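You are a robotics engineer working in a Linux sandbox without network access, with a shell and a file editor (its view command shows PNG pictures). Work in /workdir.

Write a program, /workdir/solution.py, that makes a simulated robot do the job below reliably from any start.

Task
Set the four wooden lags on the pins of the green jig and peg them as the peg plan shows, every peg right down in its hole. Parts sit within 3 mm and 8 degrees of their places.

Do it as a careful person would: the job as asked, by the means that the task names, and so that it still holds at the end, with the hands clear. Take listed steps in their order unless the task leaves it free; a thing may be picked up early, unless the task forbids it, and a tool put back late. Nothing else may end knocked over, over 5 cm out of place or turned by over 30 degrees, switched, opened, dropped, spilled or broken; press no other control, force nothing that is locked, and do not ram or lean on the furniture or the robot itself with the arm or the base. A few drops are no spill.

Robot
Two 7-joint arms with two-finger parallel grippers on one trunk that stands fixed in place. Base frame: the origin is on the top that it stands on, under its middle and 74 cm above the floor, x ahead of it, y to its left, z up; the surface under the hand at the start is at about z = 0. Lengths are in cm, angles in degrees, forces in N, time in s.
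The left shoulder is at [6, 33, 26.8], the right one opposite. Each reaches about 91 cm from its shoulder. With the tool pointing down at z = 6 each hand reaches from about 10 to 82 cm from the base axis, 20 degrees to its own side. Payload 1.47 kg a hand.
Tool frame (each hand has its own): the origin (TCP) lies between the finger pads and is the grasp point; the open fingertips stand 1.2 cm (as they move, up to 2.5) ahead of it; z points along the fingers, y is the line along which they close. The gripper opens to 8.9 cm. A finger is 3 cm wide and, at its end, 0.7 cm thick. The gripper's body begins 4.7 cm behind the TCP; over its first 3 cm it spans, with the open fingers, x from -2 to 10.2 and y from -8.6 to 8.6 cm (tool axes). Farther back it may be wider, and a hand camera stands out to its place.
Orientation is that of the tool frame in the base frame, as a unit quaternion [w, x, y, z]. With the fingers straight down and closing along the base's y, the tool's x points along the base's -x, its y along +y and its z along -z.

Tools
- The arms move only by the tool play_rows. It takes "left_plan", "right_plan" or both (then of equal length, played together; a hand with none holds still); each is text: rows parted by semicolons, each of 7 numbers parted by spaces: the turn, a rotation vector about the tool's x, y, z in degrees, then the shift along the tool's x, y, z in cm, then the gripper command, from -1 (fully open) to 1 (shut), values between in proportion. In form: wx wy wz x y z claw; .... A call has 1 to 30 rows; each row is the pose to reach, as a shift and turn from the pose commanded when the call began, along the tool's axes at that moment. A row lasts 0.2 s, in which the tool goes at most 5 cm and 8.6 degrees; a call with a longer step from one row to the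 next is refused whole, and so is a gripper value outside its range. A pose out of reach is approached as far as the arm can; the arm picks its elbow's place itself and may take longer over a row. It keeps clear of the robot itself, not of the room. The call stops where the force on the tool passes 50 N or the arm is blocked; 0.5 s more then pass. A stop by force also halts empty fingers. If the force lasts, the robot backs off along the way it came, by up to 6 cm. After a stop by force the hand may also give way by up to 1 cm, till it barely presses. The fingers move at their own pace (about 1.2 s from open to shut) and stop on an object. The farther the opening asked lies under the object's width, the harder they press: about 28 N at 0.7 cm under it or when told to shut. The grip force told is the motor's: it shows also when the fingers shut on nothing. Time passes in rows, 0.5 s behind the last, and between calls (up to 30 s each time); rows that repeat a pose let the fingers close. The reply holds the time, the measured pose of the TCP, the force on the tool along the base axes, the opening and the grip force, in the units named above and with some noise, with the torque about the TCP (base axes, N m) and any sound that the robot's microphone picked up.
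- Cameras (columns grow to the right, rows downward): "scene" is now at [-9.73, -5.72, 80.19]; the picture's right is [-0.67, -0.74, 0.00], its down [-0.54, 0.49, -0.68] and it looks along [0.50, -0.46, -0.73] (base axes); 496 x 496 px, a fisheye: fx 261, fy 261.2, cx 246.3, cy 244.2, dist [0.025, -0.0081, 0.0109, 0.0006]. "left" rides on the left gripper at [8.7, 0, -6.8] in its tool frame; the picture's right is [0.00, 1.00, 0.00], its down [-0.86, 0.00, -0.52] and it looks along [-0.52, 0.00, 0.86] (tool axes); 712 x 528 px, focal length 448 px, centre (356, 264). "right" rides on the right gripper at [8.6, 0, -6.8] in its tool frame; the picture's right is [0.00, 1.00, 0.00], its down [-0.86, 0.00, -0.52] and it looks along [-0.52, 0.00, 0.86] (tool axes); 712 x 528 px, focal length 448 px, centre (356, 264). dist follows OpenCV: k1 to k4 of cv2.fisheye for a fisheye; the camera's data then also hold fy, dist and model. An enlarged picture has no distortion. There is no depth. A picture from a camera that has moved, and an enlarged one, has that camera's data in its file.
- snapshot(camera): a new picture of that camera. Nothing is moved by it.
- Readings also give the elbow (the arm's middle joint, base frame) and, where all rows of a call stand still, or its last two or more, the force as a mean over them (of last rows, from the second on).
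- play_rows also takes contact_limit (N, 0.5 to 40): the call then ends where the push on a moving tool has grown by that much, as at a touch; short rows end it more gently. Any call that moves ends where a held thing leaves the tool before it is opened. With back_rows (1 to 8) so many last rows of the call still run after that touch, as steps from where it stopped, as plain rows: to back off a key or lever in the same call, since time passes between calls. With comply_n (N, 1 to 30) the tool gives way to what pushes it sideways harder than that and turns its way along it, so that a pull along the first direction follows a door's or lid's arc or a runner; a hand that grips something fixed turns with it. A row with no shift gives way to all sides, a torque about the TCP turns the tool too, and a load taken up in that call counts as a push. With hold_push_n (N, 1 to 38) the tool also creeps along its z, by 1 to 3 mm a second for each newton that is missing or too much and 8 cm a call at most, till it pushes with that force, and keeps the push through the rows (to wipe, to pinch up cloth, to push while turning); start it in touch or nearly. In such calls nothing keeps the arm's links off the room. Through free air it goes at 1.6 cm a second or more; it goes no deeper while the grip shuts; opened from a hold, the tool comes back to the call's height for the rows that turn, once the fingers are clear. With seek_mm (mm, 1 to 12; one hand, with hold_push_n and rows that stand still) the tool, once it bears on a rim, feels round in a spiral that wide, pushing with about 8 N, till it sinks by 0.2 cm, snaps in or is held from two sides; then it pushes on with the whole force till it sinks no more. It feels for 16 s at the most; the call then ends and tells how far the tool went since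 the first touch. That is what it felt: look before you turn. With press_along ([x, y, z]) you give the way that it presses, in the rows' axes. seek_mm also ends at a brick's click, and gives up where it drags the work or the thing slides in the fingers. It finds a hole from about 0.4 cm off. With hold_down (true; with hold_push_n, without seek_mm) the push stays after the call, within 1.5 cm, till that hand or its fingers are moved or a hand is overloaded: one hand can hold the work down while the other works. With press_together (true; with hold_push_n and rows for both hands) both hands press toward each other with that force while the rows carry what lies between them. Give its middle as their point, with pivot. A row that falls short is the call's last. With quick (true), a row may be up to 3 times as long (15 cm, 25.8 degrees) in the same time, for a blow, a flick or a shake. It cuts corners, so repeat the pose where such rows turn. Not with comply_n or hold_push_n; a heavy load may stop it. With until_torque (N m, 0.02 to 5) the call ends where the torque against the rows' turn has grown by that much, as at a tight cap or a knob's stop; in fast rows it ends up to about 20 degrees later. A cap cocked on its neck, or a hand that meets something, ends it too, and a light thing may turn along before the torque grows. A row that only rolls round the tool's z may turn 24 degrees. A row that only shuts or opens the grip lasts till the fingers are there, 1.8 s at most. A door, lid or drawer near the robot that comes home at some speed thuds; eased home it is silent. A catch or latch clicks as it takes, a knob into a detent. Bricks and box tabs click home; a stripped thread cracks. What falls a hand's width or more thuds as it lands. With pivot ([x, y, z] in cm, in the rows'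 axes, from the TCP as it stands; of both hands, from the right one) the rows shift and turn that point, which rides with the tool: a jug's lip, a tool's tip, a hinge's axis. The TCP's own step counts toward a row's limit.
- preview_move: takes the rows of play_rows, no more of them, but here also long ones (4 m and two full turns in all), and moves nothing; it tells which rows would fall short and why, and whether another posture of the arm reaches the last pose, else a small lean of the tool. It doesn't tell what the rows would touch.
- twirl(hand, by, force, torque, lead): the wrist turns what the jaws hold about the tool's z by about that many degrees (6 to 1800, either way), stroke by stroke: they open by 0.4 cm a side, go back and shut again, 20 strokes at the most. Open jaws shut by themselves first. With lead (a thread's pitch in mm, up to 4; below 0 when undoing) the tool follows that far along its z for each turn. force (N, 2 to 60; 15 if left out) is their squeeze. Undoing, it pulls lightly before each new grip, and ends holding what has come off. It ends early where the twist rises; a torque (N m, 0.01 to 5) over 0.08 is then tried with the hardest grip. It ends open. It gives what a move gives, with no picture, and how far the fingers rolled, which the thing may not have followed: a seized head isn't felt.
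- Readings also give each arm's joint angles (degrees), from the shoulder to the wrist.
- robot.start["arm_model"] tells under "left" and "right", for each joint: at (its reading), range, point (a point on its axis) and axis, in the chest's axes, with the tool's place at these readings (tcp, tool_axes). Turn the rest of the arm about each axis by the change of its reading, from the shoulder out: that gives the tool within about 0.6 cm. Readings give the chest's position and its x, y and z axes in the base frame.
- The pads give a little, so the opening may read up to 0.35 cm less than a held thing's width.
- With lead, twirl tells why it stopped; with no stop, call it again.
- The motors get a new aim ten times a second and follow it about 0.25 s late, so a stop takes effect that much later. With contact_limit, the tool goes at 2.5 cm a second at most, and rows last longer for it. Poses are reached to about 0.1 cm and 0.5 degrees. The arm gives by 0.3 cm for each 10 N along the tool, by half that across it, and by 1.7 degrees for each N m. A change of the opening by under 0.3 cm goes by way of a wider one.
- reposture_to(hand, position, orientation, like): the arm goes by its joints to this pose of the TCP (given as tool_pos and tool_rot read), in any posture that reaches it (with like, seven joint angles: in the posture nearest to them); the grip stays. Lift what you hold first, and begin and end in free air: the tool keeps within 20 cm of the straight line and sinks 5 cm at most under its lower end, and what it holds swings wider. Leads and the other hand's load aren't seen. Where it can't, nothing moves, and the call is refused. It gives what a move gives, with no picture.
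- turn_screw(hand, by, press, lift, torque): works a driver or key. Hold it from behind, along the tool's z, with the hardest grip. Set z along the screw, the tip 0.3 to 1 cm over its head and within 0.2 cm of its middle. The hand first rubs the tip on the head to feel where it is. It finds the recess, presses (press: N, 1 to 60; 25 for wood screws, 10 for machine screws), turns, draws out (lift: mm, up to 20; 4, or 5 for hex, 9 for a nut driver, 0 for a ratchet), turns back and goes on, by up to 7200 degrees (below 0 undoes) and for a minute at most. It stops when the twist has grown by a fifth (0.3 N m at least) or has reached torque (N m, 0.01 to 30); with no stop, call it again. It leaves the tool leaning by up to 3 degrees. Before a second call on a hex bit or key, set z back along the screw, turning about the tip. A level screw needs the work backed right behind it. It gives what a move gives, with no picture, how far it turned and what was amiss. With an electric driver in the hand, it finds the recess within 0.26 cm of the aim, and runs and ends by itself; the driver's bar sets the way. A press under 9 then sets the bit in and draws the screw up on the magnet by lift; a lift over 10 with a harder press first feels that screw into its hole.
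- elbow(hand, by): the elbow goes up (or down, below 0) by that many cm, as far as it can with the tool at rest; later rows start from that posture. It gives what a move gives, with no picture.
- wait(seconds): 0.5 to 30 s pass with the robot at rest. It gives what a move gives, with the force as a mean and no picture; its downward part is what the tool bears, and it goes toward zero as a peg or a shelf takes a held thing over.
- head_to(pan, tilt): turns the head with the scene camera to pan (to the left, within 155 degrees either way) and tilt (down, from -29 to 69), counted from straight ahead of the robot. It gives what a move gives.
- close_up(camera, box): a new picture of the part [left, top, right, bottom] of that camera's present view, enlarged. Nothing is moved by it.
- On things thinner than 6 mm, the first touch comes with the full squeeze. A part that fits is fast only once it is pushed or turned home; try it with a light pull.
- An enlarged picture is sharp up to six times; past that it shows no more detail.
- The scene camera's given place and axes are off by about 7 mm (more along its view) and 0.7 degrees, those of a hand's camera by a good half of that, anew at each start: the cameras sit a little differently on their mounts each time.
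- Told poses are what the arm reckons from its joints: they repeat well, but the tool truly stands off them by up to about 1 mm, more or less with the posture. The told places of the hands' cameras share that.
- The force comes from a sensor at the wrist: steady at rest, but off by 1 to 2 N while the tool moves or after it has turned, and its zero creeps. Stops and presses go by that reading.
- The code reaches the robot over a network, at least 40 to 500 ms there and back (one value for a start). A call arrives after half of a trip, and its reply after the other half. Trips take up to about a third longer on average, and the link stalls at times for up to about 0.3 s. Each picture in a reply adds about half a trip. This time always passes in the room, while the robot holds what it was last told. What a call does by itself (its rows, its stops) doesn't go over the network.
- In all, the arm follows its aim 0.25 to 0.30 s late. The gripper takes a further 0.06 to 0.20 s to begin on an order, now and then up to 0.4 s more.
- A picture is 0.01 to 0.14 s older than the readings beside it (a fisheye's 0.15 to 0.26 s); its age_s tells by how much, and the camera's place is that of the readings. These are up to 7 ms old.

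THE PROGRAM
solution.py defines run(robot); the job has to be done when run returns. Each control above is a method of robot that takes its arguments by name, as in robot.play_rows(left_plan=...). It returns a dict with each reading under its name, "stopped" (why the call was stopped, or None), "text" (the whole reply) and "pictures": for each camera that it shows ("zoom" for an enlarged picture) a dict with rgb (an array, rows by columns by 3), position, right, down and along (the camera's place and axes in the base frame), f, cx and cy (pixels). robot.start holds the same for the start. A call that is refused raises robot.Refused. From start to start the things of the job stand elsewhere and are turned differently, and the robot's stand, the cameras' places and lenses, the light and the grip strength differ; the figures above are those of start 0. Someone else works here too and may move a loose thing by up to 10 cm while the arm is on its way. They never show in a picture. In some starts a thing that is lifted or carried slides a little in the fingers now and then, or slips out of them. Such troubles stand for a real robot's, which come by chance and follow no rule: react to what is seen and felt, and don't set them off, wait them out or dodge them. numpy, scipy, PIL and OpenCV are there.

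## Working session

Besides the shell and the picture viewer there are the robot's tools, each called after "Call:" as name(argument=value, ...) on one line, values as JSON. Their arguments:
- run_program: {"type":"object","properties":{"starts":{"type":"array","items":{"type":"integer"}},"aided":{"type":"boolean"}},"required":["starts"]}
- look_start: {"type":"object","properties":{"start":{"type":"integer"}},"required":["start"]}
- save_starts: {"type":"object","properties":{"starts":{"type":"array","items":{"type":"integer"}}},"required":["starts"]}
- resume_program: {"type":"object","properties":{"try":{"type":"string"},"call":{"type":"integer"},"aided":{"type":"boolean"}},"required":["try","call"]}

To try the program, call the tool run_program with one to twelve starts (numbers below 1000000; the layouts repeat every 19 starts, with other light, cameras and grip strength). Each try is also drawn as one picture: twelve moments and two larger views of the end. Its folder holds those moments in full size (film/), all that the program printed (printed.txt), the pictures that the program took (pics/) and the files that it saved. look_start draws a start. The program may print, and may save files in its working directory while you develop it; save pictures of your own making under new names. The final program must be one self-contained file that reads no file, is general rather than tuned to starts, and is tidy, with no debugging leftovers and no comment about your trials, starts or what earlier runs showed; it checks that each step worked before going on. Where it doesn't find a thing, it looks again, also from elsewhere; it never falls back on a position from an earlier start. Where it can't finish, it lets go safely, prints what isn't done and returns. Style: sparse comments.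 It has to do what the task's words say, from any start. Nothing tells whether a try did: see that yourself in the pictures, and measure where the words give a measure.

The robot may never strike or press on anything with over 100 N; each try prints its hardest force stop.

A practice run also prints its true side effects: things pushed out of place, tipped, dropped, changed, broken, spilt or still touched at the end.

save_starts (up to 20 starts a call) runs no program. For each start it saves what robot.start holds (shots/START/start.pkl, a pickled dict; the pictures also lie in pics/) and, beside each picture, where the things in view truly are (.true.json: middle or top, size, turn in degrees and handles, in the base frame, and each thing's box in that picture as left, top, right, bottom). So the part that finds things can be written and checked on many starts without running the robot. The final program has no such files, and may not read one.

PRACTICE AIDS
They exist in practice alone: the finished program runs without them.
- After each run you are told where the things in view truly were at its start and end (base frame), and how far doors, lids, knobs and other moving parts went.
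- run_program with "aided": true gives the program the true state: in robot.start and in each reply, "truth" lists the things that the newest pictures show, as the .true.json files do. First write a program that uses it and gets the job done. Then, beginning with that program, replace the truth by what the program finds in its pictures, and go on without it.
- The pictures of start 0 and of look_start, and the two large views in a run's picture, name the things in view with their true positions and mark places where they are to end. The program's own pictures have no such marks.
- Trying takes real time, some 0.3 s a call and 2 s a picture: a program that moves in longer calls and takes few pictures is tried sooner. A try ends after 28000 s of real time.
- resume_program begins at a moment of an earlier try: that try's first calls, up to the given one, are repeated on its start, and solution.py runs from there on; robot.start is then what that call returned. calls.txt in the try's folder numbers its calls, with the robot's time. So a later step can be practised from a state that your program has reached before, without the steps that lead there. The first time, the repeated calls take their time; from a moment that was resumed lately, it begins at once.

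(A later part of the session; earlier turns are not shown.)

```bash
cd /workdir; cat dev/src/e_parts.py; sed -n 1,200p dev/src/f_find.py
```

```text
# The things of the job: how they look, and how the parts are held

LIGHT, DARK, COOL, GREY, DIM = (1, 0, 0), (-1, 0, 0), (-1, 0, 1.15), (1, -1.7, 0.7), (0, -1, 0)
JIG_RIM = ([Shape(slab(STRIPE_HALF, [PLATE_TOP], y=STRIPE_AT), LIGHT, 80),
            Shape(slab(JIG_HALF, [0.05, PLATE_TOP - 0.05]), COOL, 120)]
           + [Shape(disc(0.36, z, x, y), LIGHT, 14) for x, y, z in slab((9.07, 11.57), [1.3])])
JIG = (JIG_RIM + [Shape(slab(RAIL_HALF, [PLATE_TOP, RAIL_TOP], y=y), GREY, 40) for y in PINS]
       + [Shape(disc(0.283, z, x, y), LIGHT, 12) for x, y, z in grid(ROWS, PINS, [PIN_TOP])])
LAG_HOLES = [Shape(disc(HOLE_RADIUS, 0, x), DARK, 16) for x in HOLES]
LAG_FACE = [Shape(slab(LAG_HALF, [0]), LIGHT, 100)] + LAG_HOLES
TO_EDGE = pose((0, LAG_HALF[1], -LAG_HEIGHT / 2), turn(0, -90))
LAG_EDGE = ([Shape(slab((LAG_HALF[0], LAG_HEIGHT / 2), [0]), LIGHT, 100)]
            + [Shape(place(inv(TO_EDGE), hole.corners) * [1, -side, 1], DARK, 12, (0, side, 0))
               for hole in LAG_HOLES for side in (1, -1)])
RACK = [Shape(slab(RACK_HALF, [0, RACK_TOP]), COOL, 100)]
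RACK_HOLES = grid(np.linspace(-8, 8, 5), [-4, 0, 4], [RACK_TOP])
PEG_HEAD = [Shape(np.vstack([disc(0.53, 0), disc(PEG_RADIUS, -0.35), disc(PEG_RADIUS, -HEAD)]), DIM, 40)]
GLINTING_HEAD = [PEG_HEAD[0]._replace(colour=(0, -2, 2))]
WHOLE_PEG = PEG_HEAD + [Shape(np.vstack([disc(0.38, -HEAD), disc(0.38, -3), disc(0.27, -HEAD - SHANK)]), DIM, 20)]
PEG_PROFILE = (0.27, [0, HEAD + SHANK]), (0.53, [0]), (PEG_RADIUS, np.linspace(0.35, HEAD, 7)), (0.38, [2.4, 2.7, 3])
PEG_SKIN = np.vstack([disc(radius, -depth)[::2] for radius, depths in PEG_PROFILE for depth in depths])
PLAN = ([Shape(slab(PANEL_HALF, [0]), DARK, 120), Shape(slab((10, 0.47), [0], 1, 15.2), LIGHT, 30)]
        + [Shape(slab((1.93, 14.5), [0], x, -0.45), LIGHT, 50) for x in PLAN_ROWS])

FINGER_EDGES = np.vstack([grid(np.linspace(-1.25, 1.25, 13), [0, 0.8], [2.5]),
                          grid([-1.5, 1.5], [0, 0.8], np.arange(2.25, -2, -0.22)),
                          grid([-1.5, 1.5], [1.6], np.arange(0.3, -2, -0.4))])
ENDS = [level(), level(yaw=180)]
LYING = pose(PEG_RADIUS * UP, turn(1, 90))
IN_RACK = 'in the rack'


class Grip(namedtuple('Grip', 'cost hold width opening release short slack', defaults=[0, 0])):
    """The tool's pose in a part's frame, and the fingers' openings on the part, before and after.

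    The part is let go by short above its seat, and the width found may be off by slack.
    """


class Kind(namedtuple('Kind', 'name half radius depth model balls turns rests grips')):
    """A sort of part: its size and looks, the turns that leave it the same, how it rests and how it is held."""


@dataclass(eq=False)
class Part:
    """A lag or a peg where it is, or where it might go. Its place is a row, a hole, IN_RACK or None."""
    kind: Kind
    frame: np.ndarray
    place: object = None
    cost: float = 0.0

    @property
    def is_lag(self):
        return self.kind.name == 'lag'

    @property
    def block(self):
        return Block(self.frame, self.kind.half, self.kind.radius, self.kind.depth)

    @property
    def middle(self):
        return place(self.frame, -self.kind.depth / 2 * UP)

    @property
    def top(self):
        return carry(self.frame, self.kind.balls)[:, 2:].sum(1).max()


def pinch(x, z, lean):
    """A tool pose in a part's frame, given by the place of the fingers' lower corner."""
    axes = turn(0, 180) @ turn(1, lean)
    return pose([x, 0, z] - axes @ [-1.5, 0, 2.5], axes)


def skim(hold):
    """A hold on a peg that lies with its x down, sunk till the fingertips just clear the ground."""
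    return level(PEG_RADIUS - 0.12 - place(hold, finger_points(0, 1))[:, 0].max()) @ hold


def lag_kind(width, depth, model, rolls):
    half = LAG_HALF[0], width / 2
    balls = balls_at(grid(np.linspace(-half[0], half[0], 15), [-half[1], half[1]], [0, -depth]))
    rests = [raised(rest, -lowest(carry(rest, balls))) for rest in (rolled(level(), roll) for roll in rolls)]
    grips = [Grip(0.7 * abs(x) + abs(lean - 25) / 20 + 3 * (1.3 - play), pinch(x - 0.4, -1.2, lean),
                  width, width + play, width + 0.7)
             for x in (0, -2, 2, -3.5, 3.5, -4.5, -5.5, 5.5, -6.5, -7.5, 7.5, -9)
             for lean in (25, 35, 42, 12, 0, 50) for play in (1.3, 0.6)]
    return Kind('lag', half, 0, depth, model, balls, ENDS, rests, sorted(grips, key=lambda grip: grip.cost))


def peg_kind(name):
    """A peg is held upright, by the head's very end to be stood up, or anyhow to be laid elsewhere."""
    across = 2 * PEG_RADIUS, 2.5, 1.75
    grips = [Grip(cost, pinch(-0.5, z, lean), *across) for cost, z, lean in
             ((0, -1.7, 35), (1, -1.7, 42), (2, -1.7, 22), (3, -1.8, 50), (4, -1.2, 35), (5, -1.2, 15))]
    grips += [Grip(6, skim(pinch(0, -2.55, lean)), *across, short=0.6) for lean in (52, 45, 60)]
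    lengthwise = pose(-(HEAD + SHANK) / 2 * UP, turn(1, -90) @ turn(2, -90))
    for flip in ENDS:
        grips += [Grip(9 + abs(lean - 90) / 30, skim(pinch(0, z, lean) @ flip), *across)
                  for z, lean in ((-2.5, 90), (-3, 68), (-1.9, 112), (-3, 45), (-2.05, 135))]
        grips += [Grip(11 + lean / 30, skim(lengthwise @ end @ pinch(x, 0, lean) @ flip), HEAD + SHANK, 4.3, 3.9)
                  for x, lean in ((-1.5, 0), (-0.55, 0), (-0.4, 20), (-0.3, 35), (0, 45)) for end in ENDS]
    balls = np.array([(0, 0, -0.65, 0.65), (0, 0, -1.5, 0.65), (0, 0, -2.4, 0.38), (0, 0, -2.95, 0.35)])
    return Kind(name, (0, 0), PEG_RADIUS, HEAD + SHANK, PEG_HEAD, balls, [level(yaw=yaw) for yaw in range(0, 360, 10)],
                [LYING, level(z=HEAD + SHANK)], sorted(grips, key=lambda grip: grip.cost))


def pinch_doubt(skins):
    """How unsure it is that the pads hold a body fast, for each set of its surface points in the tool frame."""
    x, y, z = np.moveaxis(skins, -1, 0)
    beyond = np.max([abs(x) - 1.5, z - 2.5, (abs(x) + z - 3.75) / 2 ** 0.5], axis=0)
    slope = 0.4 * np.maximum(beyond + 0.2, 0) + 0.1 * norm((skins - skins.mean(1, keepdims=True))[..., ::2], axis=2)
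    contacts = np.arange(len(skins)), np.argmax([y - slope, -y - slope], axis=2)
    askew = np.maximum(0.9 - unit(np.subtract(*skins[contacts]))[:, 1], 0)
    covered = (beyond < -0.1).mean(1)
    return np.where(covered > 0.1, 3 * (beyond[contacts] + 0.1).clip(0).sum(0) + 8 * askew + 4 * (1 - covered), np.inf)


def makeshift_grip(peg, axes, blocks):
    """The best grip on a peg with the tool turned a given way, however the peg lies; None if there is no room."""
    tool = pose(peg.middle, axes)
    skin = place(inv(tool) @ peg.frame, PEG_SKIN)
    width = np.ptp(skin[:, 1])
    opening = round(width + 0.9, 1)
    fingers = balls_at(np.vstack([(FINGER_EDGES + [0, opening / 2, 0]) * [1, side, 1] for side in (1, -1)]))
    shifts = grid(np.arange(-2.4, 2.5, 0.12), [width / 2 - skin[:, 1].max()], np.arange(1.6, 3.5, 0.12))
    for points in (fingers[fingers[:, 2] > 1][::5], fingers):
        room = block_gap(carry(shifted(tool, -shifts @ axes.T), points), blocks)
        shifts, room = shifts[room > 0.08], room[room > 0.08]
    costs = 13 + 8 * np.maximum(0.22 - room, 0) + pinch_doubt(skin + shifts[:, None])
    if np.isinf(costs.min(initial=np.inf)):
        return None
    hold = inv(peg.frame) @ tool @ pose(-shifts[costs.argmin()])
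    return Grip(costs.min(), hold, 2.1, opening, max(opening, 4), slack=1.2)


LAG = lag_kind(2 * LAG_HALF[1], LAG_HEIGHT, LAG_FACE, [0])
LAG_ON_EDGE = lag_kind(LAG_HEIGHT, 2 * LAG_HALF[1], LAG_EDGE, [42])
BLACK_PEG, RED_PEG = peg_kind('black peg'), peg_kind('red peg')
# Finding things

def tints(picture):
    """How yellow, how green and how warm each pixel is."""
    r, g, b = cv2.GaussianBlur(picture.rgb, (0, 0), 0.9).transpose(2, 0, 1) + 3
    return (g - b) / (g + b), (g - np.maximum(r, b)) / (g + r), (r - b) / (r + b)


def hues(picture):
    """Logarithms of green over red, of green over blue and of green, for each pixel."""
    r, g, b = np.log(cv2.GaussianBlur(picture.rgb, (0, 0), 1.2) + 3).transpose(2, 0, 1)
    return np.dstack([g - r, g - b, g])


def window(size):
    return np.ones((int(size) | 1,) * 2, np.uint8)


def patches(mask, area):
    contours, _ = cv2.findContours(mask.astype(np.uint8), cv2.RETR_LIST, cv2.CHAIN_APPROX_NONE)
    return [contour[:, 0] for contour in contours if cv2.contourArea(contour) > area]


def peaks(picture, image, size, least):
    """The pixels where an image has its local maxima, the highest first."""
    mask = (image == cv2.dilate(image, window(size))) & (image > least) & (picture.free > 0)
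    return np.argwhere(mask)[np.argsort(-image[mask]), ::-1]


def rectangle(picture, contour, z):
    """The frame, length and width of the level rectangle round a patch."""
    (x, y), (a, b), angle = cv2.minAreaRect(picture.on_level(contour, z)[:, :2].astype(np.float32))
    return level(x, y, 0, angle + 90 * (a < b)), max(a, b), min(a, b)


def find_jig(pictures):
    found = []
    for picture in pictures:
        yellow, _, warm = tints(picture)
        for contour in (c for limit in (0.3, 0.37, 0.45, 0.52) for c in patches(yellow * picture.free > limit, 150)):
            stripe, length, width = rectangle(picture, contour, PLATE_TOP)
            if not (6 < length < 17.5 and 0.5 < width < 1.7):
                continue
            for end, yaw in itertools.product((1, -1), (0, 180)):
                guess = stripe @ level(end * (STRIPE_HALF[0] - length / 2), yaw=yaw) @ level(y=-STRIPE_AT)
                plate = place(guess, squares(9, 2) * [1, 1.2, 1] + PLATE_TOP * UP)
                if np.mean((sample(warm, picture.pixels(plate)) < 0.12) & picture.sees(plate)) > 0.5:
                    found.append(fit([picture], JIG, fit([picture], JIG_RIM, guess, RAISED, 1).frame, RAISED))
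    jig = best_of(found)
    return levelled(jig.frame, 0) if jig.share > 0.55 else None


def calibrate(pictures, jig):
    """Finds how the camera really sits on the hand, from views of the jig; returns the jig's fit."""
    eye = pictures[0].eye
    guesses = np.vstack([shifted(jig @ level(yaw=yaw), squares(2.4, 0.2)) for yaw in (-1, 0, 1)])

    def rough_fits(depth):
        eye.correction = level(z=depth)
        return [likeliest([picture], JIG_RIM, guesses, 0.2) for picture in pictures]

    depth = max(np.arange(-2.1, 3.6, 0.7), key=lambda depth: sum(rough.share for rough in rough_fits(depth)))
    frames = [fit([picture], JIG, rough.frame, FREE, 0.5).frame for picture, rough in zip(pictures, rough_fits(depth))]
    for _ in range(3):
        found = [edges(picture, JIG, frame, 0.12) for picture, frame in zip(pictures, frames)]

        def errors(v):
            doubt = untwist(eye.correction @ twist(v[:6])) * [0.5, 0.5, 0.2, 0.6, 0.6, 0.9]
            return np.r_[misfit(pictures, found, jig @ level(v[6], v[7], 0, v[8]), twist(v[:6])), np.tile(doubt, 100)]

        step = solve(errors, 9)
        eye.correction, jig = eye.correction @ twist(step[:6]), jig @ level(step[6], step[7], 0, step[8])
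        frames = [jig] * len(pictures)
    return fit(pictures, JIG, jig, reach=0.15)


def dottedness(picture, rack):
    """The share of a rack's holes, empty or not, where the picture is darker than beside them."""
    darkest = cv2.erode(cv2.GaussianBlur(picture.rgb[..., 1], (0, 0), 0.7), window(1.3 * picture.scale(rack)))
    holes, beside = (sample(darkest, picture.pixels(place(rack, RACK_HOLES - np.copysign(step, RACK_HOLES))))
                     for step in ([0, 0, 0], [2, 2, 0]))
    return np.mean(holes < 0.8 * beside)


def find_rack(pictures):
    found = []
    for picture in pictures:
        _, green, warm = tints(picture)
        for warm_limit, green_limit in itertools.product((0.06, 0.11, 0.16, 0.21, 0.26), (0.025, 0.05)):
            grey = ((warm < warm_limit) & (green < green_limit)) * picture.free
            for contour in patches(cv2.morphologyEx(grey, cv2.MORPH_OPEN, window(5)), 5000):
                guess, length, width = rectangle(picture, contour, RACK_TOP)
                if abs(length - 2 * RACK_HALF[0]) < 2 and abs(width - 2 * RACK_HALF[1]) < 2:
                    rack = fit([picture], RACK, guess, reach=0.9)
                    found += [rack] if dottedness(picture, rack.frame) > 0.75 else []
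    rack = best_of(found)
    return rack.frame if rack.share > 0.5 else None


def find_card(picture):
    """The pose of the plan's green panel: x up its face, y to the left."""
    yellow, green, _ = tints(picture)
    corners = np.array([(1, 1, 0), (1, -1, 0), (-1, -1, 0), (-1, 1, 0)]) * np.r_[PANEL_HALF, 0]
    for green_limit, yellow_limit in ((0.03, 0.45), (0.0, 0.38), (0.06, 0.52)):
        mask = ((green > green_limit) | (yellow > yellow_limit)) * picture.free
        for contour in patches(cv2.morphologyEx(mask, cv2.MORPH_CLOSE, window(5)), 4000):
            hull = cv2.convexHull(contour)
            quad = cv2.approxPolyDP(hull, 0.03 * cv2.arcLength(hull, True), True)[:, 0]
            for first in range(4 * (len(quad) == 4)):
                rays = (np.roll(quad, first, 0) - picture.centre) / picture.focal
                _, spin, shift = cv2.solvePnP(corners, rays, np.eye(3), None)
                guess = picture.frame @ pose(shift.ravel(), cv2.Rodrigues(spin)[0])
                if abs(guess[2, 1]) < 0.3 and guess[2, 0] > 0.5 and 5 < guess[2, 3] < 25:
                    card = fit([picture], PLAN, guess, FREE, 1.2)
                    if card.share > 0.7:
                        return card.frame
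    return None


def read_plan(picture, card):
    """The kind of peg wanted in each hole, by row from the front and column from the stripe."""
    plan = {}
    for (row, x), (column, y) in itertools.product(enumerate(PLAN_ROWS), enumerate(PLAN_COLUMNS)):
        spots = place(card, np.vstack([disc(0.75, 0, x, y), slab((1.45, 0.8), [0], x, y)]))
        if not picture.sees(spots).all():
            return None
        colours = sample(picture.rgb, picture.pixels(spots))
        red, green, _ = np.median(colours[:-4], axis=0) / np.median(colours[-4:], axis=0)
        if green < 0.65:
            plan[row, column] = RED_PEG if red > 1.8 * green else BLACK_PEG
    return plan


def card_wedge(card):
    return Wedge(stump(levelled(card, 0) @ level(2.4, -3.6), (9.7, 21), 0, CARD_TOP), card)


def find_footprints(pictures, known):
    """Whatever else covers the bench, told by its colour from the wood."""
    cells = grid(np.arange(-5, 60, 0.5), np.arange(-100, 30, 0.5), [0]).reshape(130, -1, 3)
    seen, bare = np.zeros((2, *cells.shape[:2]), bool)
    for picture in pictures:
        colours, shown = sample(hues(picture), picture.pixels(cells)), picture.sees(cells)
        green, yellow, light = (colours - np.median(colours[shown], axis=0)).transpose(2, 0, 1)
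        seen |= shown
        bare |= shown & (green > -0.25) & (yellow - green > -0.17) & (light > -0.9)
    labels, _ = ndimage.label(seen & ~bare & (np.min([block.gap(cells) for block in known], axis=0) > 1.5))
    return Footprints(cKDTree(cells[(labels > 0) & (np.bincount(labels.ravel())[labels] > 28), :2]), TRAVEL_FLOOR)


def hole_spots(picture):
    """Where the picture has a dark spot as big as a lag's hole, taken to be at the height of a lag on the bench."""
    size = HOLE_RADIUS * picture.scale_at(LAG_HEIGHT)
    image = np.log(cv2.GaussianBlur(picture.rgb[..., 0], (0, 0), 0.3 * size) + 10)
    depth = cv2.GaussianBlur(cv2.morphologyEx(image, cv2.MORPH_BLACKHAT, window(2.8 * size)), (0, 0), 0.6 * size)
    return picture.on_level(peaks(picture, depth, 2.8 * size, 0.16), LAG_HEIGHT)


def lag_through(picture, spots, holes):
    """The pose, but for its roll, of a lag whose holes are seen at these spots."""
    rays = unit(spots - picture.frame[:3, 3])
    across = np.eye(3) - rays[:, :, None] * rays[:, None]
    line = np.linalg.svd(np.concatenate([across, across * holes[:, None, None] / 10], 2).reshape(-1, 6))[2][-1]
    middle, along = line.reshape(2, 3) * 10 / norm(line[3:]) * np.sign(line[:3] @ rays[0])
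    x, y = unit(along), unit(np.cross(UP, along))
    return pose(picture.frame[:3, 3] + middle, np.c_[x, y, np.cross(x, y)])


def hole_rows(picture):
    """Guesses at lags, from straight rows of evenly spaced spots."""
    spots = hole_spots(picture)
    tree, guesses = cKDTree(spots), {}
    ends = spots[tree.query_pairs(12, output_type='ndarray')].reshape(-1, 2, 3)
    ends = ends[norm(ends[:, 1] - ends[:, 0], axis=1) > 7.5]
    ends = ends[tree.query(np.linspace(ends[:, 0], ends[:, 1], 5))[0].max(0) < 0.3]
    for (a, b), first in itertools.product(ends, range(5)):
        shares = (HOLES - HOLES[first]) / (HOLES[first + 4] - HOLES[first])
        gaps, nearest = tree.query(a + shares[:, None] * (b - a))
        matched = (gaps < 0.8) & (abs(np.cross(spots[nearest] - a, unit(b - a))[:, 2]) < 0.35)
        if matched.sum() >= 7:
            row = tuple(np.where(matched, nearest, -1))
            guesses[min(row, row[::-1])] = lag_through(picture, spots[nearest[matched]], HOLES[matched])
    return [guess for guess in guesses.values() if 0.3 < guess[2, 3] < 7 and abs(guess[2, 0]) < 0.5]


def lies_flat(part):
    return part.kind is LAG and np.allclose(part.frame[2], [0, 0, 1, LAG_HEIGHT])


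def same_lag(picture, *lags):
    """Whether two lags lie on one line in the picture."""
    (a, b), (c, d) = (picture.on_level(picture.pixels(place(lag.frame, grid([-5, 5], [0], [0]))), 2) for lag in lags)
    return norm(a + b - c - d) < 24 and abs(np.cross([c - a, d - a], unit(b - a))[:, 2]).max() < 1.5


def lags_by_holes(picture):
    """Lags that show their holes, the plainest first. Those flat on the bench are exact, the others guesses."""
    fits = []
    for guess in hole_rows(picture):
        guess = likeliest([picture], LAG_FACE, [rolled(guess, angle) for angle in range(-60, 61, 15)], 0.15).frame
```

```bash
cd /workdir; sed -n 200,400p dev/src/f_find.py; cat /tmp/c6.py; cat dev/t_cal2.py
```

```text
        guess = likeliest([picture], LAG_FACE, [rolled(guess, angle) for angle in range(-60, 61, 15)], 0.15).frame
        lag = fit([picture], LAG_FACE, guess, FREE)
        middle = picture.on_level(picture.pixels(guess[:3, 3]), LAG_HEIGHT)
        flat = fit([picture], LAG_FACE, level(*middle, yaw_of(guess)))
        plain = (flat.share > 0.9 and lag.frame[2, 3] < LAG_HEIGHT + 0.35
                 and picture.sees(place(flat.frame, grid(HOLES, [0], [0]))).sum() >= 8)
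        fits.append(Fit(flat.frame, flat.share + 1) if plain else lag)
    return [Part(LAG, lag.frame) for lag in sorted(fits, key=lambda lag: -lag.share) if lag.share > 0.65]


def lags_on_edge(picture):
    """Guesses at lags that stand on a narrow side, from long straight edges."""
    least = 8 * picture.scale_at(3)
    red = cv2.GaussianBlur(90 * np.log(picture.rgb[..., 0] / 20 + 1), (0, 0), 1).astype(np.uint8)
    lines = cv2.HoughLinesP(cv2.Canny(red, 8, 20) * picture.free, 1, np.pi / 360, int(least / 2),
                            minLineLength=least, maxLineGap=8)
    fits = []
    for line, z in itertools.product([] if lines is None else lines, (2.6, 4)):
        a, b = picture.on_level(line.reshape(2, 2), z)
        edge = level(*(a + b) / 2, np.degrees(np.arctan2(b[1] - a[1], b[0] - a[0])))
        shifts = grid(np.arange(-7, 7.1, 0.25), [-LAG_HEIGHT / 2, LAG_HEIGHT / 2], [0])
        guess = likeliest([picture], LAG_EDGE[:1], shifted(edge, shifts @ edge[:3, :3].T), 0.25)
        if guess.share > 0.5 and picture.sees(place(guess.frame, slab((8, 0), [0]))).all():
            fits.append(fit([picture], LAG_EDGE[:1], guess.frame, PITCHED))
    return [Part(LAG_ON_EDGE, lag.frame) for lag in sorted(fits, key=lambda lag: -lag.share)
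            if lag.share > 0.75 and 1 < lag.frame[2, 3] < 7]


def confirm_lag(pictures, guess):
    """Fits a guess from the first picture to all of them; None if they don't bear it out."""
    ray = unit(guess.frame[:3, 3] - pictures[0].frame[:3, 3])
    steps = grid(np.arange(-1.6, 1.7, 0.2), np.arange(-5, 5.1, 0.25), [0]) @ [ray, guess.frame[:3, 0], UP]
    kinds = [(guess.kind, rolled(guess.frame, angle)) for angle in range(-45, 46, 15)]
    if guess.kind is LAG:
        kinds += [(LAG_ON_EDGE, frame @ end @ TO_EDGE) for _, frame in kinds for end in LAG.turns]
    rough = [(likeliest(pictures, kind.model, shifted(frame, steps), 0.25), kind)
             for kind, frame in kinds if tilt_of(frame) < 52]
    if not rough:
        return None
    lag, kind = max(rough, key=lambda pair: pair[0].share)
    lag = fit(pictures, kind.model, lag.frame, FREE)
    note('confirm', kind is LAG, lag.share, lag.frame[:3, 3], lag.frame[2, :3])
    if lag.share < 0.65:
        return None
    if kind is LAG and tilt_of(lag.frame) < 8 and lag.frame[2, 3] < LAG_HEIGHT + 0.25:
        lag = fit(pictures, LAG_FACE, levelled(lag.frame, LAG_HEIGHT))
    return Part(kind, lag.frame)


def lag_on(pictures, seat, row):
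    """The lag that sits right down on a row's pins, or None."""
    lag = fit(pictures, LAG_FACE, seat, PITCHED)
    back, here, ahead = sum(likeness(p, LAG_FACE, [lag.frame @ level(x) for x in (-2.35, 0, 2.35)]) for p in pictures)
    off = abs(place(lag.frame, LAG.balls[:, :3]) - place(seat, LAG.balls[:, :3])).max()
    note('seat', row, lag.share, off, here - max(back, ahead))
    seated = lag.share > 0.5 and off < 0.35 and here > max(back, ahead) - 0.1
    return Part(LAG, levelled(lag.frame, SEAT_TOP), row) if seated else None


def held_lag(picture, hold):
    """The pose of the lag between the fingers, near where a hold puts it; or None."""
    lag = fit([picture], LAG_FACE, picture.tool @ inv(hold), PITCHED, 0.6)
    if lag.share < 0.93:
        pivots = [picture.tool @ twist([0, 0, 1.8, 0, pitch, 0]) @ level(z=-1.8) @ inv(hold)
                  for pitch in range(-35, 36, 5)]
        slides = grid(np.arange(-2.7, 2.8, 0.15), [0], np.arange(-0.9, 1, 0.3))
        guesses = [likeliest([picture], LAG_FACE, shifted(T, slides @ T[:3, :3].T), 0.15) for T in pivots]
        lag = best_of([lag] + [fit([picture], LAG_FACE, guess.frame, PITCHED) for guess in guesses])
    note('heldshare', lag.share)
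    return lag.frame if lag.share > 0.6 else None


def peg_view(picture, grey):
    """A copy of a picture that is dark only where it has a peg's black or red, judged against a grey."""
    green, yellow, light = (hues(picture) - grey).transpose(2, 0, 1)
    light = np.minimum(light - 0.15 + 8 * np.clip(green + 0.02, 0, 0.12) + 5 * np.clip(yellow - 0.1, 0, 0.2), 0)
    dark = cv2.morphologyEx(light * picture.free, cv2.MORPH_BLACKHAT, window(4.2 * picture.scale_at(2)))
    black = np.min([(dark - 0.3) / 0.2, (0.02 - green) / 0.04, (0.18 - yellow) / 0.12, (yellow + 0.3) / 0.1], axis=0)
    view = copy.copy(picture)
    view.rgb = np.dstack([100 - 25 * np.clip(np.maximum(black, (-green - 0.65) / 0.3) + 0.5, 0, 1)] * 3)
    return view


def darkness(view):
    return (100 - view.rgb[..., 0]) / 25


def peg_cover(view, hidden):
    """How much of a peg's width round each pixel of a peg view is dark."""
    return cv2.GaussianBlur(np.where(view.free, darkness(view), np.float32(hidden)), (0, 0), 0.45 * view.scale_at(2))


def peg_spots(view):
    return peaks(view, peg_cover(view, 0), 2.5 * view.scale_at(2), 0.45)


def peg_colour(pictures, frame):
    """The kind of a peg, by a measure of redness to which a glint adds nothing."""
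    colours = np.vstack([sample(picture.rgb, picture.pixels(place(frame, disc(0.3, -1)))) for picture in pictures])
    return RED_PEG if np.median(colours @ [1, -2, 1] / (colours[:, 0] + 10)) > 0.18 else BLACK_PEG


def peg_in(pictures, socket, name):
    """The peg that stands in a socket, or None. One that is not right down counts as loose."""
    for model in (PEG_HEAD, GLINTING_HEAD):
        guess = best_shift(pictures, model, socket, 0.2, 0.1)
        if guess.share < 0.45:
            continue
        frame, share = fit(pictures, model, guess.frame, MOVED if len(pictures) > 1 else SLID, 0.2)
        proud = frame[2, 3] - socket[2, 3]
        note('socket', name, guess.share, share, frame[:3, 3] - socket[:3, 3])
        if share > 0.55 and distance(frame, socket) < 0.21 and -0.5 < proud < SHANK:
            kind = peg_colour(pictures, frame)
            return Part(kind, frame) if proud > 0.33 else Part(kind, levelled(frame, socket[2, 3]), name)
    return None


def peg_edges(picture, view):
    """A copy of a peg view that holds, for each pixel, the doubled direction of its edge and how dark it is."""
    image = np.log(picture.rgb + 10) @ np.array([[1 / 3, -1, 0], [1 / 3, 1, 1], [1 / 3, 0, -1]])
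    across, down = (ndimage.gaussian_filter(image, (1, 1, 0), order) for order in ((0, 1, 0), (1, 0, 0)))
    doubled = (across + 1j * down) ** 2
    strength = abs(doubled).sum(2) + 1e-9
    crest = np.sqrt(strength / cv2.dilate(strength, window(5))) * view.free
    way = ndimage.gaussian_filter(crest * doubled.sum(2) / (strength + 3 * np.median(strength)), 1.3)
    dark = cv2.dilate(cv2.GaussianBlur(darkness(view), (0, 0), 1.6), window(3))
    edge_map = copy.copy(view)
    edge_map.rgb = np.dstack([way.real, way.imag, dark]).astype(np.float32)
    return edge_map


def likeliest_peg(maps, frames):
    """The best of several nearby poses: that whose outline runs along edges and is dark inside."""
    scores = np.zeros(len(frames))
    for edge_map in maps:
        points, inward, _ = outline(edge_map, WHOLE_PEG, frames[len(frames) // 2])
        pixels = edge_map.pixels(carry(frames, balls_at(points))[..., :3])
        along = (sample(edge_map.rgb, pixels) @ [1, 1j, 0] * (inward @ [1, -1j]) ** 2).real
        scores += (along * (0.2 + 0.8 * sample(edge_map.rgb, pixels + 5 * inward)[..., 2])).mean(1) / len(maps)
    return Fit(frames[scores.argmax()], scores.max())


def polish_peg(maps, peg):
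    random, middle = np.random.default_rng(0), level(z=-(HEAD + SHANK) / 2)
    for spread in (1, 0.7, 0.5, 0.3, 0.2):
        nudges = np.vstack([np.zeros(6), random.normal(0, spread, (100, 6)) * [0.1, 0.1, 0.1, 6, 6, 0]])
        peg = likeliest_peg(maps, peg.frame @ middle @ [twist(nudge) for nudge in nudges] @ inv(middle))
    return peg


def confirm_peg(maps, heads, clutter):
    """The pose of a peg that rests on the clutter, in any attitude, with its head at one of these points; or None."""
    rough = []
    for tilt in range(0, 181, 15):
        for yaw in np.linspace(0, 360, int(23.5 * np.sin(np.radians(tilt))) + 1, endpoint=False):
            frames = shifted(pose(axes=turn(2, yaw) @ turn(1, tilt)) @ level(z=HEAD / 2), heads)
            here, lower = (block_gap(carry(raised(frames, z), BLACK_PEG.balls), clutter) for z in (0, -0.7))
            frames = frames[(here > -0.35) & (lower < -0.35)]
            rough += [likeliest_peg(maps, frames)] if len(frames) else []
    if not rough:
        return None
    frame, score = best_of(polish_peg(maps, peg) for peg in sorted(rough, key=lambda peg: -peg.share)[:4])
    slid = np.mean([likeliest_peg(maps, frame @ [level(z=z)]).share for z in (-0.8, -0.5, 0.5, 0.8)])
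    inside = place(frame, np.vstack([disc(0.4, z) for z in (-0.4, -1, -1.6)]))
    dark = min(sample(edge_map.rgb, edge_map.pixels(inside))[:, 2].mean() for edge_map in maps)
    note('peg', score, score - slid, dark, (score - slid) * dark, place(frame, [0, 0, -1.65]), tilt_of(frame))
    return settled(frame, clutter) if (score - slid) * dark > 0.07 else None


def settled(frame, clutter):
    """A peg's pose, made level or upright if it nearly is and has room to be, and sunk onto the clutter."""
    tilt, bearing = tilt_of(frame), np.degrees(np.arctan2(frame[1, 2], frame[0, 2]))
    nudges = np.vstack([squares(0.24, 0.06) + z * UP for z in np.arange(-0.5, 0.31, 0.02)])
    nudges = nudges[np.argsort(nudges[:, 2] + 0.7 * norm(nudges[:, :2], axis=1))]
    for slope in [square for square, near in ((0, 7), (90, 25), (180, 7)) if abs(tilt - square) < near] + [tilt]:
        head = pose(place(frame, -HEAD / 2 * UP), turn(2, bearing) @ turn(1, slope))
        frames = shifted(head @ level(z=HEAD / 2), nudges)
        free = block_gap(carry(frames, BLACK_PEG.balls), clutter) > -0.02
        if free.any():
            return frames[free.argmax()]
    return frame


def sunk_pegs(pictures, jig, least):
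    """Points in the gaps between the lags that every picture shows less green than the jig's plate."""
    found = []
    for x in GAPS:
        points = place(jig, grid(x + np.linspace(-0.25, 0.25, 5), np.arange(-8.2, 8.3, 0.1), [2.3])).reshape(5, -1, 3)
        greenest = np.full(points.shape[1], np.nan)
        for picture in pictures:
            green, shown = sample(hues(picture), picture.pixels(points))[..., 0].mean(0), picture.sees(points).all(0)
            if shown.mean() > 0.5:
                greenest = np.fmax(greenest, np.where(shown, green - np.percentile(green[shown], 70), np.nan))
        dip = ndimage.uniform_filter1d(np.nan_to_num(greenest).clip(-0.15), 15)
        note('gap', x, dip.min(), points[2, dip.argmin()])
        if dip.min() < -least:
            found.append(points[2, dip.argmin()])
    return found
import sys; sys.path.insert(0,'/workdir/dev')
from L import *
D=pickle.load(open('/tmp/cal2.pkl','rb'))
print(np.percentile([v[2] for d in D for v in d['V']],[0,2,10,50]))
def score(name,f):
    out=[]
    for d in D:
        C,jig=f(d); y0=round((jig[1,3]+3)/5)*5-3
        out.append([np.median([(d['mount']@C@h)[1,3] for h in d['H']]),jig[0,3]-23,jig[1,3]-y0,yaw_of(jig),np.median([(d['mount']@C@h)[2,3]-1.8 for h in d['H']])])
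    out=np.array(out); print(name,'mean',out[:-1].mean(0),'sd',out[:-1].std(0),'146',out[-1])
score('old',lambda d:(d['old'],d['jig']))
def new(d,w,at,far=1):
    def res(v): return np.concatenate([untwist(level(z=-at)@inv(P@twist(v[:6]))@d['jig']@level(v[6],v[7],0,v[8])@inv(F)@level(z=at))*[1,1,1,w,w,w]*(28/F[2,3])**far for P,F,s in d['V']])
    v=least_squares(res,np.zeros(9),loss='soft_l1',f_scale=0.1).x
    return twist(v[:6]),d['jig']@level(v[6],v[7],0,v[8])
for w,at,far in [(.3,0,1),(.1,0,1),(.3,13,1),(.1,13,1),(.1,13,2),(.3,13,2),(.3,8,1),(.3,22,1),(.6,8,1)]: score((w,at,far),lambda d:new(d,w,at,far))
import os; os.environ['OMP_NUM_THREADS']=os.environ['OPENBLAS_NUM_THREADS']='1'
import sys,re,time; sys.path.insert(0,'/workdir/dev')
from L import *
from multiprocessing import Pool
cv2.setNumThreads(0)
def one(d):
    N=open(d+'/notes.txt').read()
    m=re.search(r' p(\d+)\] calibrated (\S+) \[(.*?)\] (\S+)',N)
    pj=int(re.search(r' p(\d+)\] jig',N)[1]); pc=int(re.search(r' p(\d+)\] card',N)[1]); pk=int(m[1])
    R=load_run(d); old=R.eye.correction.copy(); jig=level(*map(float,m[3].split()),0,float(m[4]))
    P=[R.P[k] for k in range(1,pk+1)]
    pics=P[pc:pk]+[p for p in P[:pj] if p.sees(place(jig, slab((6, 8), [1]))).all()]
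    V=[]
    for p in pics:
        f=fit([p],JIG,likeliest([p],JIG_RIM,shifted(jig,squares(.6,.1)),.1).frame,FREE); V.append((p.tool@R.eye.mount,inv(p.frame)@f.frame,f.share))
    H=[]
    L_=N.splitlines()
    for i,l in enumerate(L_):
        mm=re.search(r'MOVE lag .* grip (\S+) \[(.*?)\]',l)
        if not mm: continue
        hs=[x for x in L_[i+1:i+6] if 'heldshare' in x]
        if not hs: continue
        t=np.array(mm[2].split(),float); g=min(LAG.grips,key=lambda g:norm(g.hold[:3,3]-t))
        p=R.P[int(re.search(r' p(\d+)\]',hs[0])[1])]; f=held_lag(p,g.hold)
        if f is not None: H.append(inv(p.frame)@f@g.hold@level(z=1.8))
    return dict(d=d[14:],old=old,jig=jig,V=V,H=H,mount=R.eye.mount)
ds=[d for r in ('018','021','022','026','029') for d in sorted(glob.glob(f'/workdir/runs/{r}_*'))]
with Pool(2) as p: pickle.dump(p.map(one,ds),open('/tmp/cal2.pkl','wb'))
```

```bash
cd /workdir; cat dev/src/g_bench.py
```

```text
# Keeping track of the bench

class Bench:
    """What is known to be where, and the looking that finds it out."""

    def __init__(self, arm, eye):
        self.arm, self.eye = arm, eye
        self.survey = self.jig = self.rack = self.grey = self.others = None
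        self.wanted = dict.fromkeys(range(len(ROWS)), LAG)
        self.parts = []
        self.dismissed, self.unfound, self.thorough = [], 0, False

    @property
    def placed(self):
        return {part.place: part for part in self.parts}

    @property
    def lags(self):
        return [part for part in self.parts if part.is_lag]

    @property
    def pegs(self):
        return [part for part in self.parts if not part.is_lag]

    @property
    def all_seated(self):
        return all(row in self.placed for row in range(len(ROWS)))

    def undone(self):
        """The places that lack their part or hold a wrong one."""
        kinds = {part.place: part.kind for part in self.parts if part.place not in (None, IN_RACK)}
        return [name for name in {**self.wanted, **kinds} if kinds.get(name) is not self.wanted.get(name)]

    def lacking(self):
        """How many of the pegs that the plan needs are unaccounted for."""
        return sum(max(sum(wanted is kind for wanted in self.wanted.values())
                       - sum(peg.kind is kind for peg in self.pegs), 0) for kind in (BLACK_PEG, RED_PEG))

    def socket(self, name):
        """The pose of a part that is right down in a row or a hole."""
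        if isinstance(name, int):
            return self.jig @ level(ROWS[name], 0, SEAT_TOP, -90)
        row, column = name
        return self.placed[row].frame @ level(HOLES[column + 1], 0, HEAD)

    def empty_holes(self):
        holes = itertools.product(range(len(ROWS)), range(len(PLAN_COLUMNS)))
        return [hole for hole in holes if hole[0] in self.placed and hole not in self.placed]

    def rack_sockets(self):
        """Those that are empty."""
        sockets = [] if self.rack is None else [pose(hole + HEAD * UP) for hole in place(self.rack, RACK_HOLES)]
        return [socket for socket in sockets if all(distance(socket, peg.frame) > 1 for peg in self.pegs)]

    def landmark(self, name):
        """The model, the pose and the free axes of what shows where a place is."""
        if isinstance(name, int):
            return JIG, self.jig, FLAT
        if name == IN_RACK:
            holes = [place(inv(self.rack), socket[:3, 3]) for socket in self.rack_sockets()]
            return [Shape(disc(HOLE_RADIUS, RACK_TOP, x, y), DARK, 16) for x, y, _ in holes], self.rack, SLID
        holes = [shape for column, shape in enumerate(LAG_HOLES[1:-1]) if (name[0], column) not in self.placed]
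        return LAG_FACE[:1] + holes, self.placed[name[0]].frame, FLAT

    def fixtures(self):
        return ([stump(self.jig, JIG_HALF, 0, PLATE_TOP)]
                + [stump(self.jig @ level(y=y), RAIL_HALF, 0, RAIL_TOP) for y in PINS]
                + ([] if self.rack is None else [stump(self.rack, RACK_HALF, 0, RACK_TOP)]))

    def clutter(self, but=None):
        """The low things that the fingers have to miss, the bench itself first."""
        pins = [stump(self.jig @ pose(pin), (0, 0), 0.4, PIN_TOP) for pin in grid(ROWS, PINS, [0])]
        return ([stump(level(), (999, 999), 0, 0)] + self.fixtures() + pins
                + [part.block for part in self.parts if part is not but])

    def around(self, radius, bearing, z=0):
        return self.arm.chain.shoulder * [1, 1, 0] + radius * direction(bearing, 90) + z * UP

    def sweep(self, near=None, height=44):
        """Views from above all round the arm; those near a point first, if one is given."""
        stops = [(26, -55), (26, 0), (26, 55), (36, 30), (34, -30), (22, 85), (38, 60), (22, -95), (36, -75), (20, 30),
                 (20, -28), (36, 0), (48, 42)]
        spots = sorted((self.around(*stop) for stop in stops), key=lambda spot: near is None or norm(spot - near))
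        return self.eye.views(*[(spot, height) for spot in spots])

    def get_bearings(self):
        """Finds the jig and reads the plan."""
        pictures = []
        for picture in self.sweep():
            pictures.append(picture)
            if len(pictures) >= 3 and (jig := find_jig(pictures[-3:])) is not None:
                break
        else:
            raise Setback('the jig is not to be seen')
        note('jig', jig[:2, 3], yaw_of(jig))
        card = self.read_card(jig)
        beyond_rack = [stump(jig @ level(0, -72), (40, 30), 0, 18), stump(jig @ level(25, -62), (15, 30), 0, CARD_TOP)]
        self.arm.tall_things = [card_wedge(card)] + beyond_rack
        self.arm.floor, self.arm.far_edge = TRAVEL_FLOOR, card[0, 3] + 5
        close = [picture for height, heading, slant in ((22, 0, 25), (28, 90, 0), (28, -90, 0))
                 for picture in self.eye.views((jig[:3, 3] + PLATE_TOP * UP, height, 0, slant),
                                               headings=heading + np.arange(-20, 21, 20))]
        found = calibrate(close + [p for p in pictures if p.sees(place(jig, slab((6, 8), [1]))).all()], jig)
        note('calibrated', found.share, found.frame[:2, 3], yaw_of(found.frame), untwist(self.eye.correction))
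        if len(close) < 2 or found.share < 0.5:
            self.eye.correction = np.eye(4)
            raise Setback('the views of the jig do not agree')
        self.survey, self.jig, self.rack = pictures, found.frame, find_rack(pictures)

    def read_card(self, jig):
        behind = place(jig, [24, 0, 0]) - self.arm.chain.shoulder
        for swing in (-4, -20, 12, -40, 32, -60, 52):
            bearing = np.degrees(np.arctan2(behind[1], behind[0])) + swing
            for picture in self.eye.views((self.around(41, bearing, 11), 47, bearing + 180, 30), headings=[bearing]):
                card = find_card(picture)
                if card is not None and (plan := read_plan(picture, card)):
                    note('card', card[:3, 3], yaw_of(card), ''.join(f'{r}{c}{v.name[0]} ' for (r, c), v in plan.items()))
                    self.wanted = {**dict.fromkeys(range(len(ROWS)), LAG), **plan}
                    return card
        raise Setback('the peg plan is not to be seen')

    def take_stock(self):
        """Looks afresh at what is done and at where the other parts are."""
        last_spot = self.arm.aim[:3, 3] * [1, 1, 0]
        hints = [place(peg.frame, -HEAD / 2 * UP) for peg in self.pegs if peg.place is None]
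        if self.jig is None:
            self.get_bearings()
            wide, close = self.survey[::-1], []
            last_spot = self.jig[:3, 3] if self.rack is None else self.rack[:3, 3]
        else:
            wide, close = self.eye.views((last_spot, 42), (place(self.jig, [0, 14, 0]), 44)), self.check_jig()
        self.seek_lags(itertools.chain(wide, self.sweep(place(self.jig, [3, 26, 0]))))
        if self.lacking():
            hints += self.sunk_pegs(close, 0 if self.thorough else 0.02)
            self.seek_strays(close + self.check_rack(), hints, last_spot)
        self.mind_heights()
        note('STOCK', self.lacking(), *[f'{p.kind.name[0]}{"E" * (p.kind is LAG_ON_EDGE)}{p.middle.round(1)}t{tilt_of(p.frame):.0f}{p.place or ""}' for p in self.parts if p.place is None], 'rack', sum(p.place == IN_RACK for p in self.parts), 'undone', len(self.undone()))

    def mind_heights(self):
        self.arm.floor = max([TRAVEL_FLOOR] + [part.top + 0.5 for part in self.parts])

    def pair(self, frame):
        pictures = list(self.eye.views(*[(frame[:3, 3], 32, yaw_of(frame) + side, 13) for side in (0, 180)]))
        if len(pictures) < 2:
            raise NoWay('no viewpoint is in reach')
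        return pictures

    def check_jig(self):
        pictures = self.pair(self.jig)
        seated = {lag.place: lag for lag in self.lags if lag.place is not None}
        self.parts = []
        for row in range(len(ROWS)):
            lag = lag_on(pictures, self.socket(row), row)
            # A loose lag may hide one that is seated.
            self.parts += filter(None, [lag or (seated.get(row) if len(seated) < len(ROWS) else None)])
        self.parts += filter(None, [peg_in(pictures, self.socket(hole), hole) for hole in self.empty_holes()])
        return pictures

    def check_rack(self):
        sweep = self.sweep()
        while True:
            pictures = [] if self.rack is None else self.pair(self.rack)
            if pictures and (rack := fit(pictures, RACK, self.rack, reach=0.9)).share > 0.5:
                break
            if (picture := next(sweep, None)) is None:
                raise Setback('the peg rack is not to be seen')
            self.rack = find_rack([picture])
        self.rack = rack.frame
        note('rack', rack.share)
        self.others = find_footprints(self.survey, self.fixtures() + self.arm.stands + self.arm.tall_things[:1])
        top = place(self.rack, squares(5, 0.5) + RACK_TOP * UP)
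        self.grey = np.median(np.vstack([sample(hues(picture), picture.pixels(top)) for picture in pictures]), axis=0)
        self.parts += filter(None, [peg_in(pictures, socket, IN_RACK) for socket in self.rack_sockets()])
        return pictures

    def seek_lags(self, pictures):
        taken = []
        while len(self.lags) < len(ROWS) and (picture := next(pictures, None)):
            taken.append(picture)
            self.add_lags(picture, lags_by_holes(picture))
            for picture in taken if len(taken) == 4 else taken[4:][-1:]:
                self.add_lags(picture, lags_on_edge(picture))

    def add_lags(self, picture, guesses):
        tried = []
        for guess in guesses:
            if (len(self.lags) == len(ROWS) or self.arm.tall_things[0].gap(guess.middle) < 0
                    or any(same_lag(picture, lag, guess) for lag in self.lags + tried)):
                continue
            tried.append(guess)
            note('guess', guess.kind is LAG, lies_flat(guess), guess.middle, yaw_of(guess.frame))
            if not lies_flat(guess):
                sides = [(guess.middle, 34, yaw_of(guess.frame) + side, 36) for side in (90, -90)]
                guess = confirm_lag([picture, *self.eye.views(*sides)], guess)
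            if guess and not any(same_lag(picture, lag, guess) for lag in self.lags):
                self.parts.append(guess)

    def without_pegs(self, picture, but=None):
        return picture.without(place(peg.frame, PEG_HEAD[0].corners) for peg in self.pegs if peg is not but)

    def sunk_pegs(self, pictures, least):
        return sunk_pegs([self.without_pegs(p) for p in pictures], self.jig, least) if self.all_seated else []

    def peg_edges(self, picture, but=None):
        return peg_edges(picture, self.without_pegs(peg_view(picture, self.grey), but))

    def peg_view(self, picture):
        """Leaves out what is known to look dark: pegs, gaps between lags, rails, the arm's foot, the rack's sides."""
        shades = [place(self.jig, slab((0.8, LAG_HALF[0]), [SEAT_TOP], x))
                  for row, x in enumerate(GAPS) if {row, row + 1} <= set(self.placed)]
        shades += [place(self.jig, slab((2.9, RAIL_HALF[1]), [PLATE_TOP, RAIL_TOP], x, y))
                   for row, x in enumerate(ROWS) if row not in self.placed for y in PINS]
        for axis in () if self.rack is None else (0, 1):
            side, camera = slab(RACK_HALF, [0, RACK_TOP]), place(inv(self.rack), picture.frame[:3, 3])[axis]
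            if abs(camera) > RACK_HALF[axis]:
                shades.append(place(self.rack, side[side[:, axis] * camera > 0]))
        foot = disc(7.1, 0.5, *self.arm.chain.shoulder[:2])
        return self.without_pegs(peg_view(picture, self.grey)).without(shades + [foot])

    def seek_strays(self, pictures, hints, last_spot):
        """Searches ever farther for pegs that are neither in the rack nor in a hole."""
        channel = place(self.jig, [0, -JIG_HALF[1] - 1, 0])
        pictures = itertools.chain(pictures, self.eye.views((channel, 34)), self.sweep(last_spot, 34))
        heights = np.arange(0.6, 5.5, 0.2)
        lines = itertools.chain([grid([x], [y], heights) for x, y, _ in hints],
                                (np.array([picture.on_level(pixel, z) for z in heights])
                                 for picture in pictures for pixel in peg_spots(self.peg_view(picture))))
        while self.lacking() > self.unfound and (line := next(lines, None)) is not None:
            known = [peg.block for peg in self.pegs if peg.place is None] + self.dismissed + [self.others]
            in_reach = line[0, 0] > BENCH_EDGE and norm(line[0] - self.around(0, 0)) < 62
            if in_reach and block_gap(balls_at(line), known + self.arm.stands + self.arm.tall_things) > 0:
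                self.examine(line)
        self.unfound = self.lacking()

    def examine(self, line):
        """Looks closely along a line of points that may pass through a peg."""
        clutter = self.clutter()
        spot = line[np.argmax(block_gap(balls_at(line)[:, None], clutter) > 0.5)]
        note('examine', spot)
        pictures = list(self.eye.views(*[(spot, 21, bearing, 27) for bearing in (0, 120, 240)], blocks=clutter))
        peg = self.peg_near(pictures, line, spot) if len(pictures) > 1 else None
        if peg is None:
            self.dismissed.append(stump(pose(spot), (0, 0), 1, spot[2] + 1))
        else:
            self.parts.append(peg)

    def peg_near(self, pictures, line, spot):
        """A peg in a hole, loose, or sunk between two lags; else None."""
        sockets = [(self.socket(hole), hole) for hole in self.empty_holes()]
        for socket, name in sockets + [(socket, IN_RACK) for socket in self.rack_sockets()]:
            if distance(socket, pose(spot)) < 1.5 and (peg := peg_in(pictures, socket, name)):
                return peg
        clutter = self.clutter()
        heads = np.unique((np.vstack([point + squares(1.4, 0.2) for point in line]) * 5).round(), axis=0) / 5
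        heads = heads[block_gap(balls_at(heads)[:, None], clutter + self.arm.stands) > 0.4]
        heads = heads[self.others.gap(heads) > 0]
        cover = sum(sample(peg_cover(self.peg_view(picture), 0.6), picture.pixels(heads)) for picture in pictures)
        frame = confirm_peg([self.peg_edges(p) for p in pictures], heads[np.argsort(-cover)[:1200]], clutter)
        for point in self.sunk_pegs(pictures, 0.04) if frame is None else ():
            if norm((point - spot)[:2]) < 2.5:
                frame = level(*point[:2], PLATE_TOP, yaw_of(self.jig) + 90) @ level(HEAD / 2) @ LYING
        return None if frame is None else Part(peg_colour(pictures, frame), frame)
```

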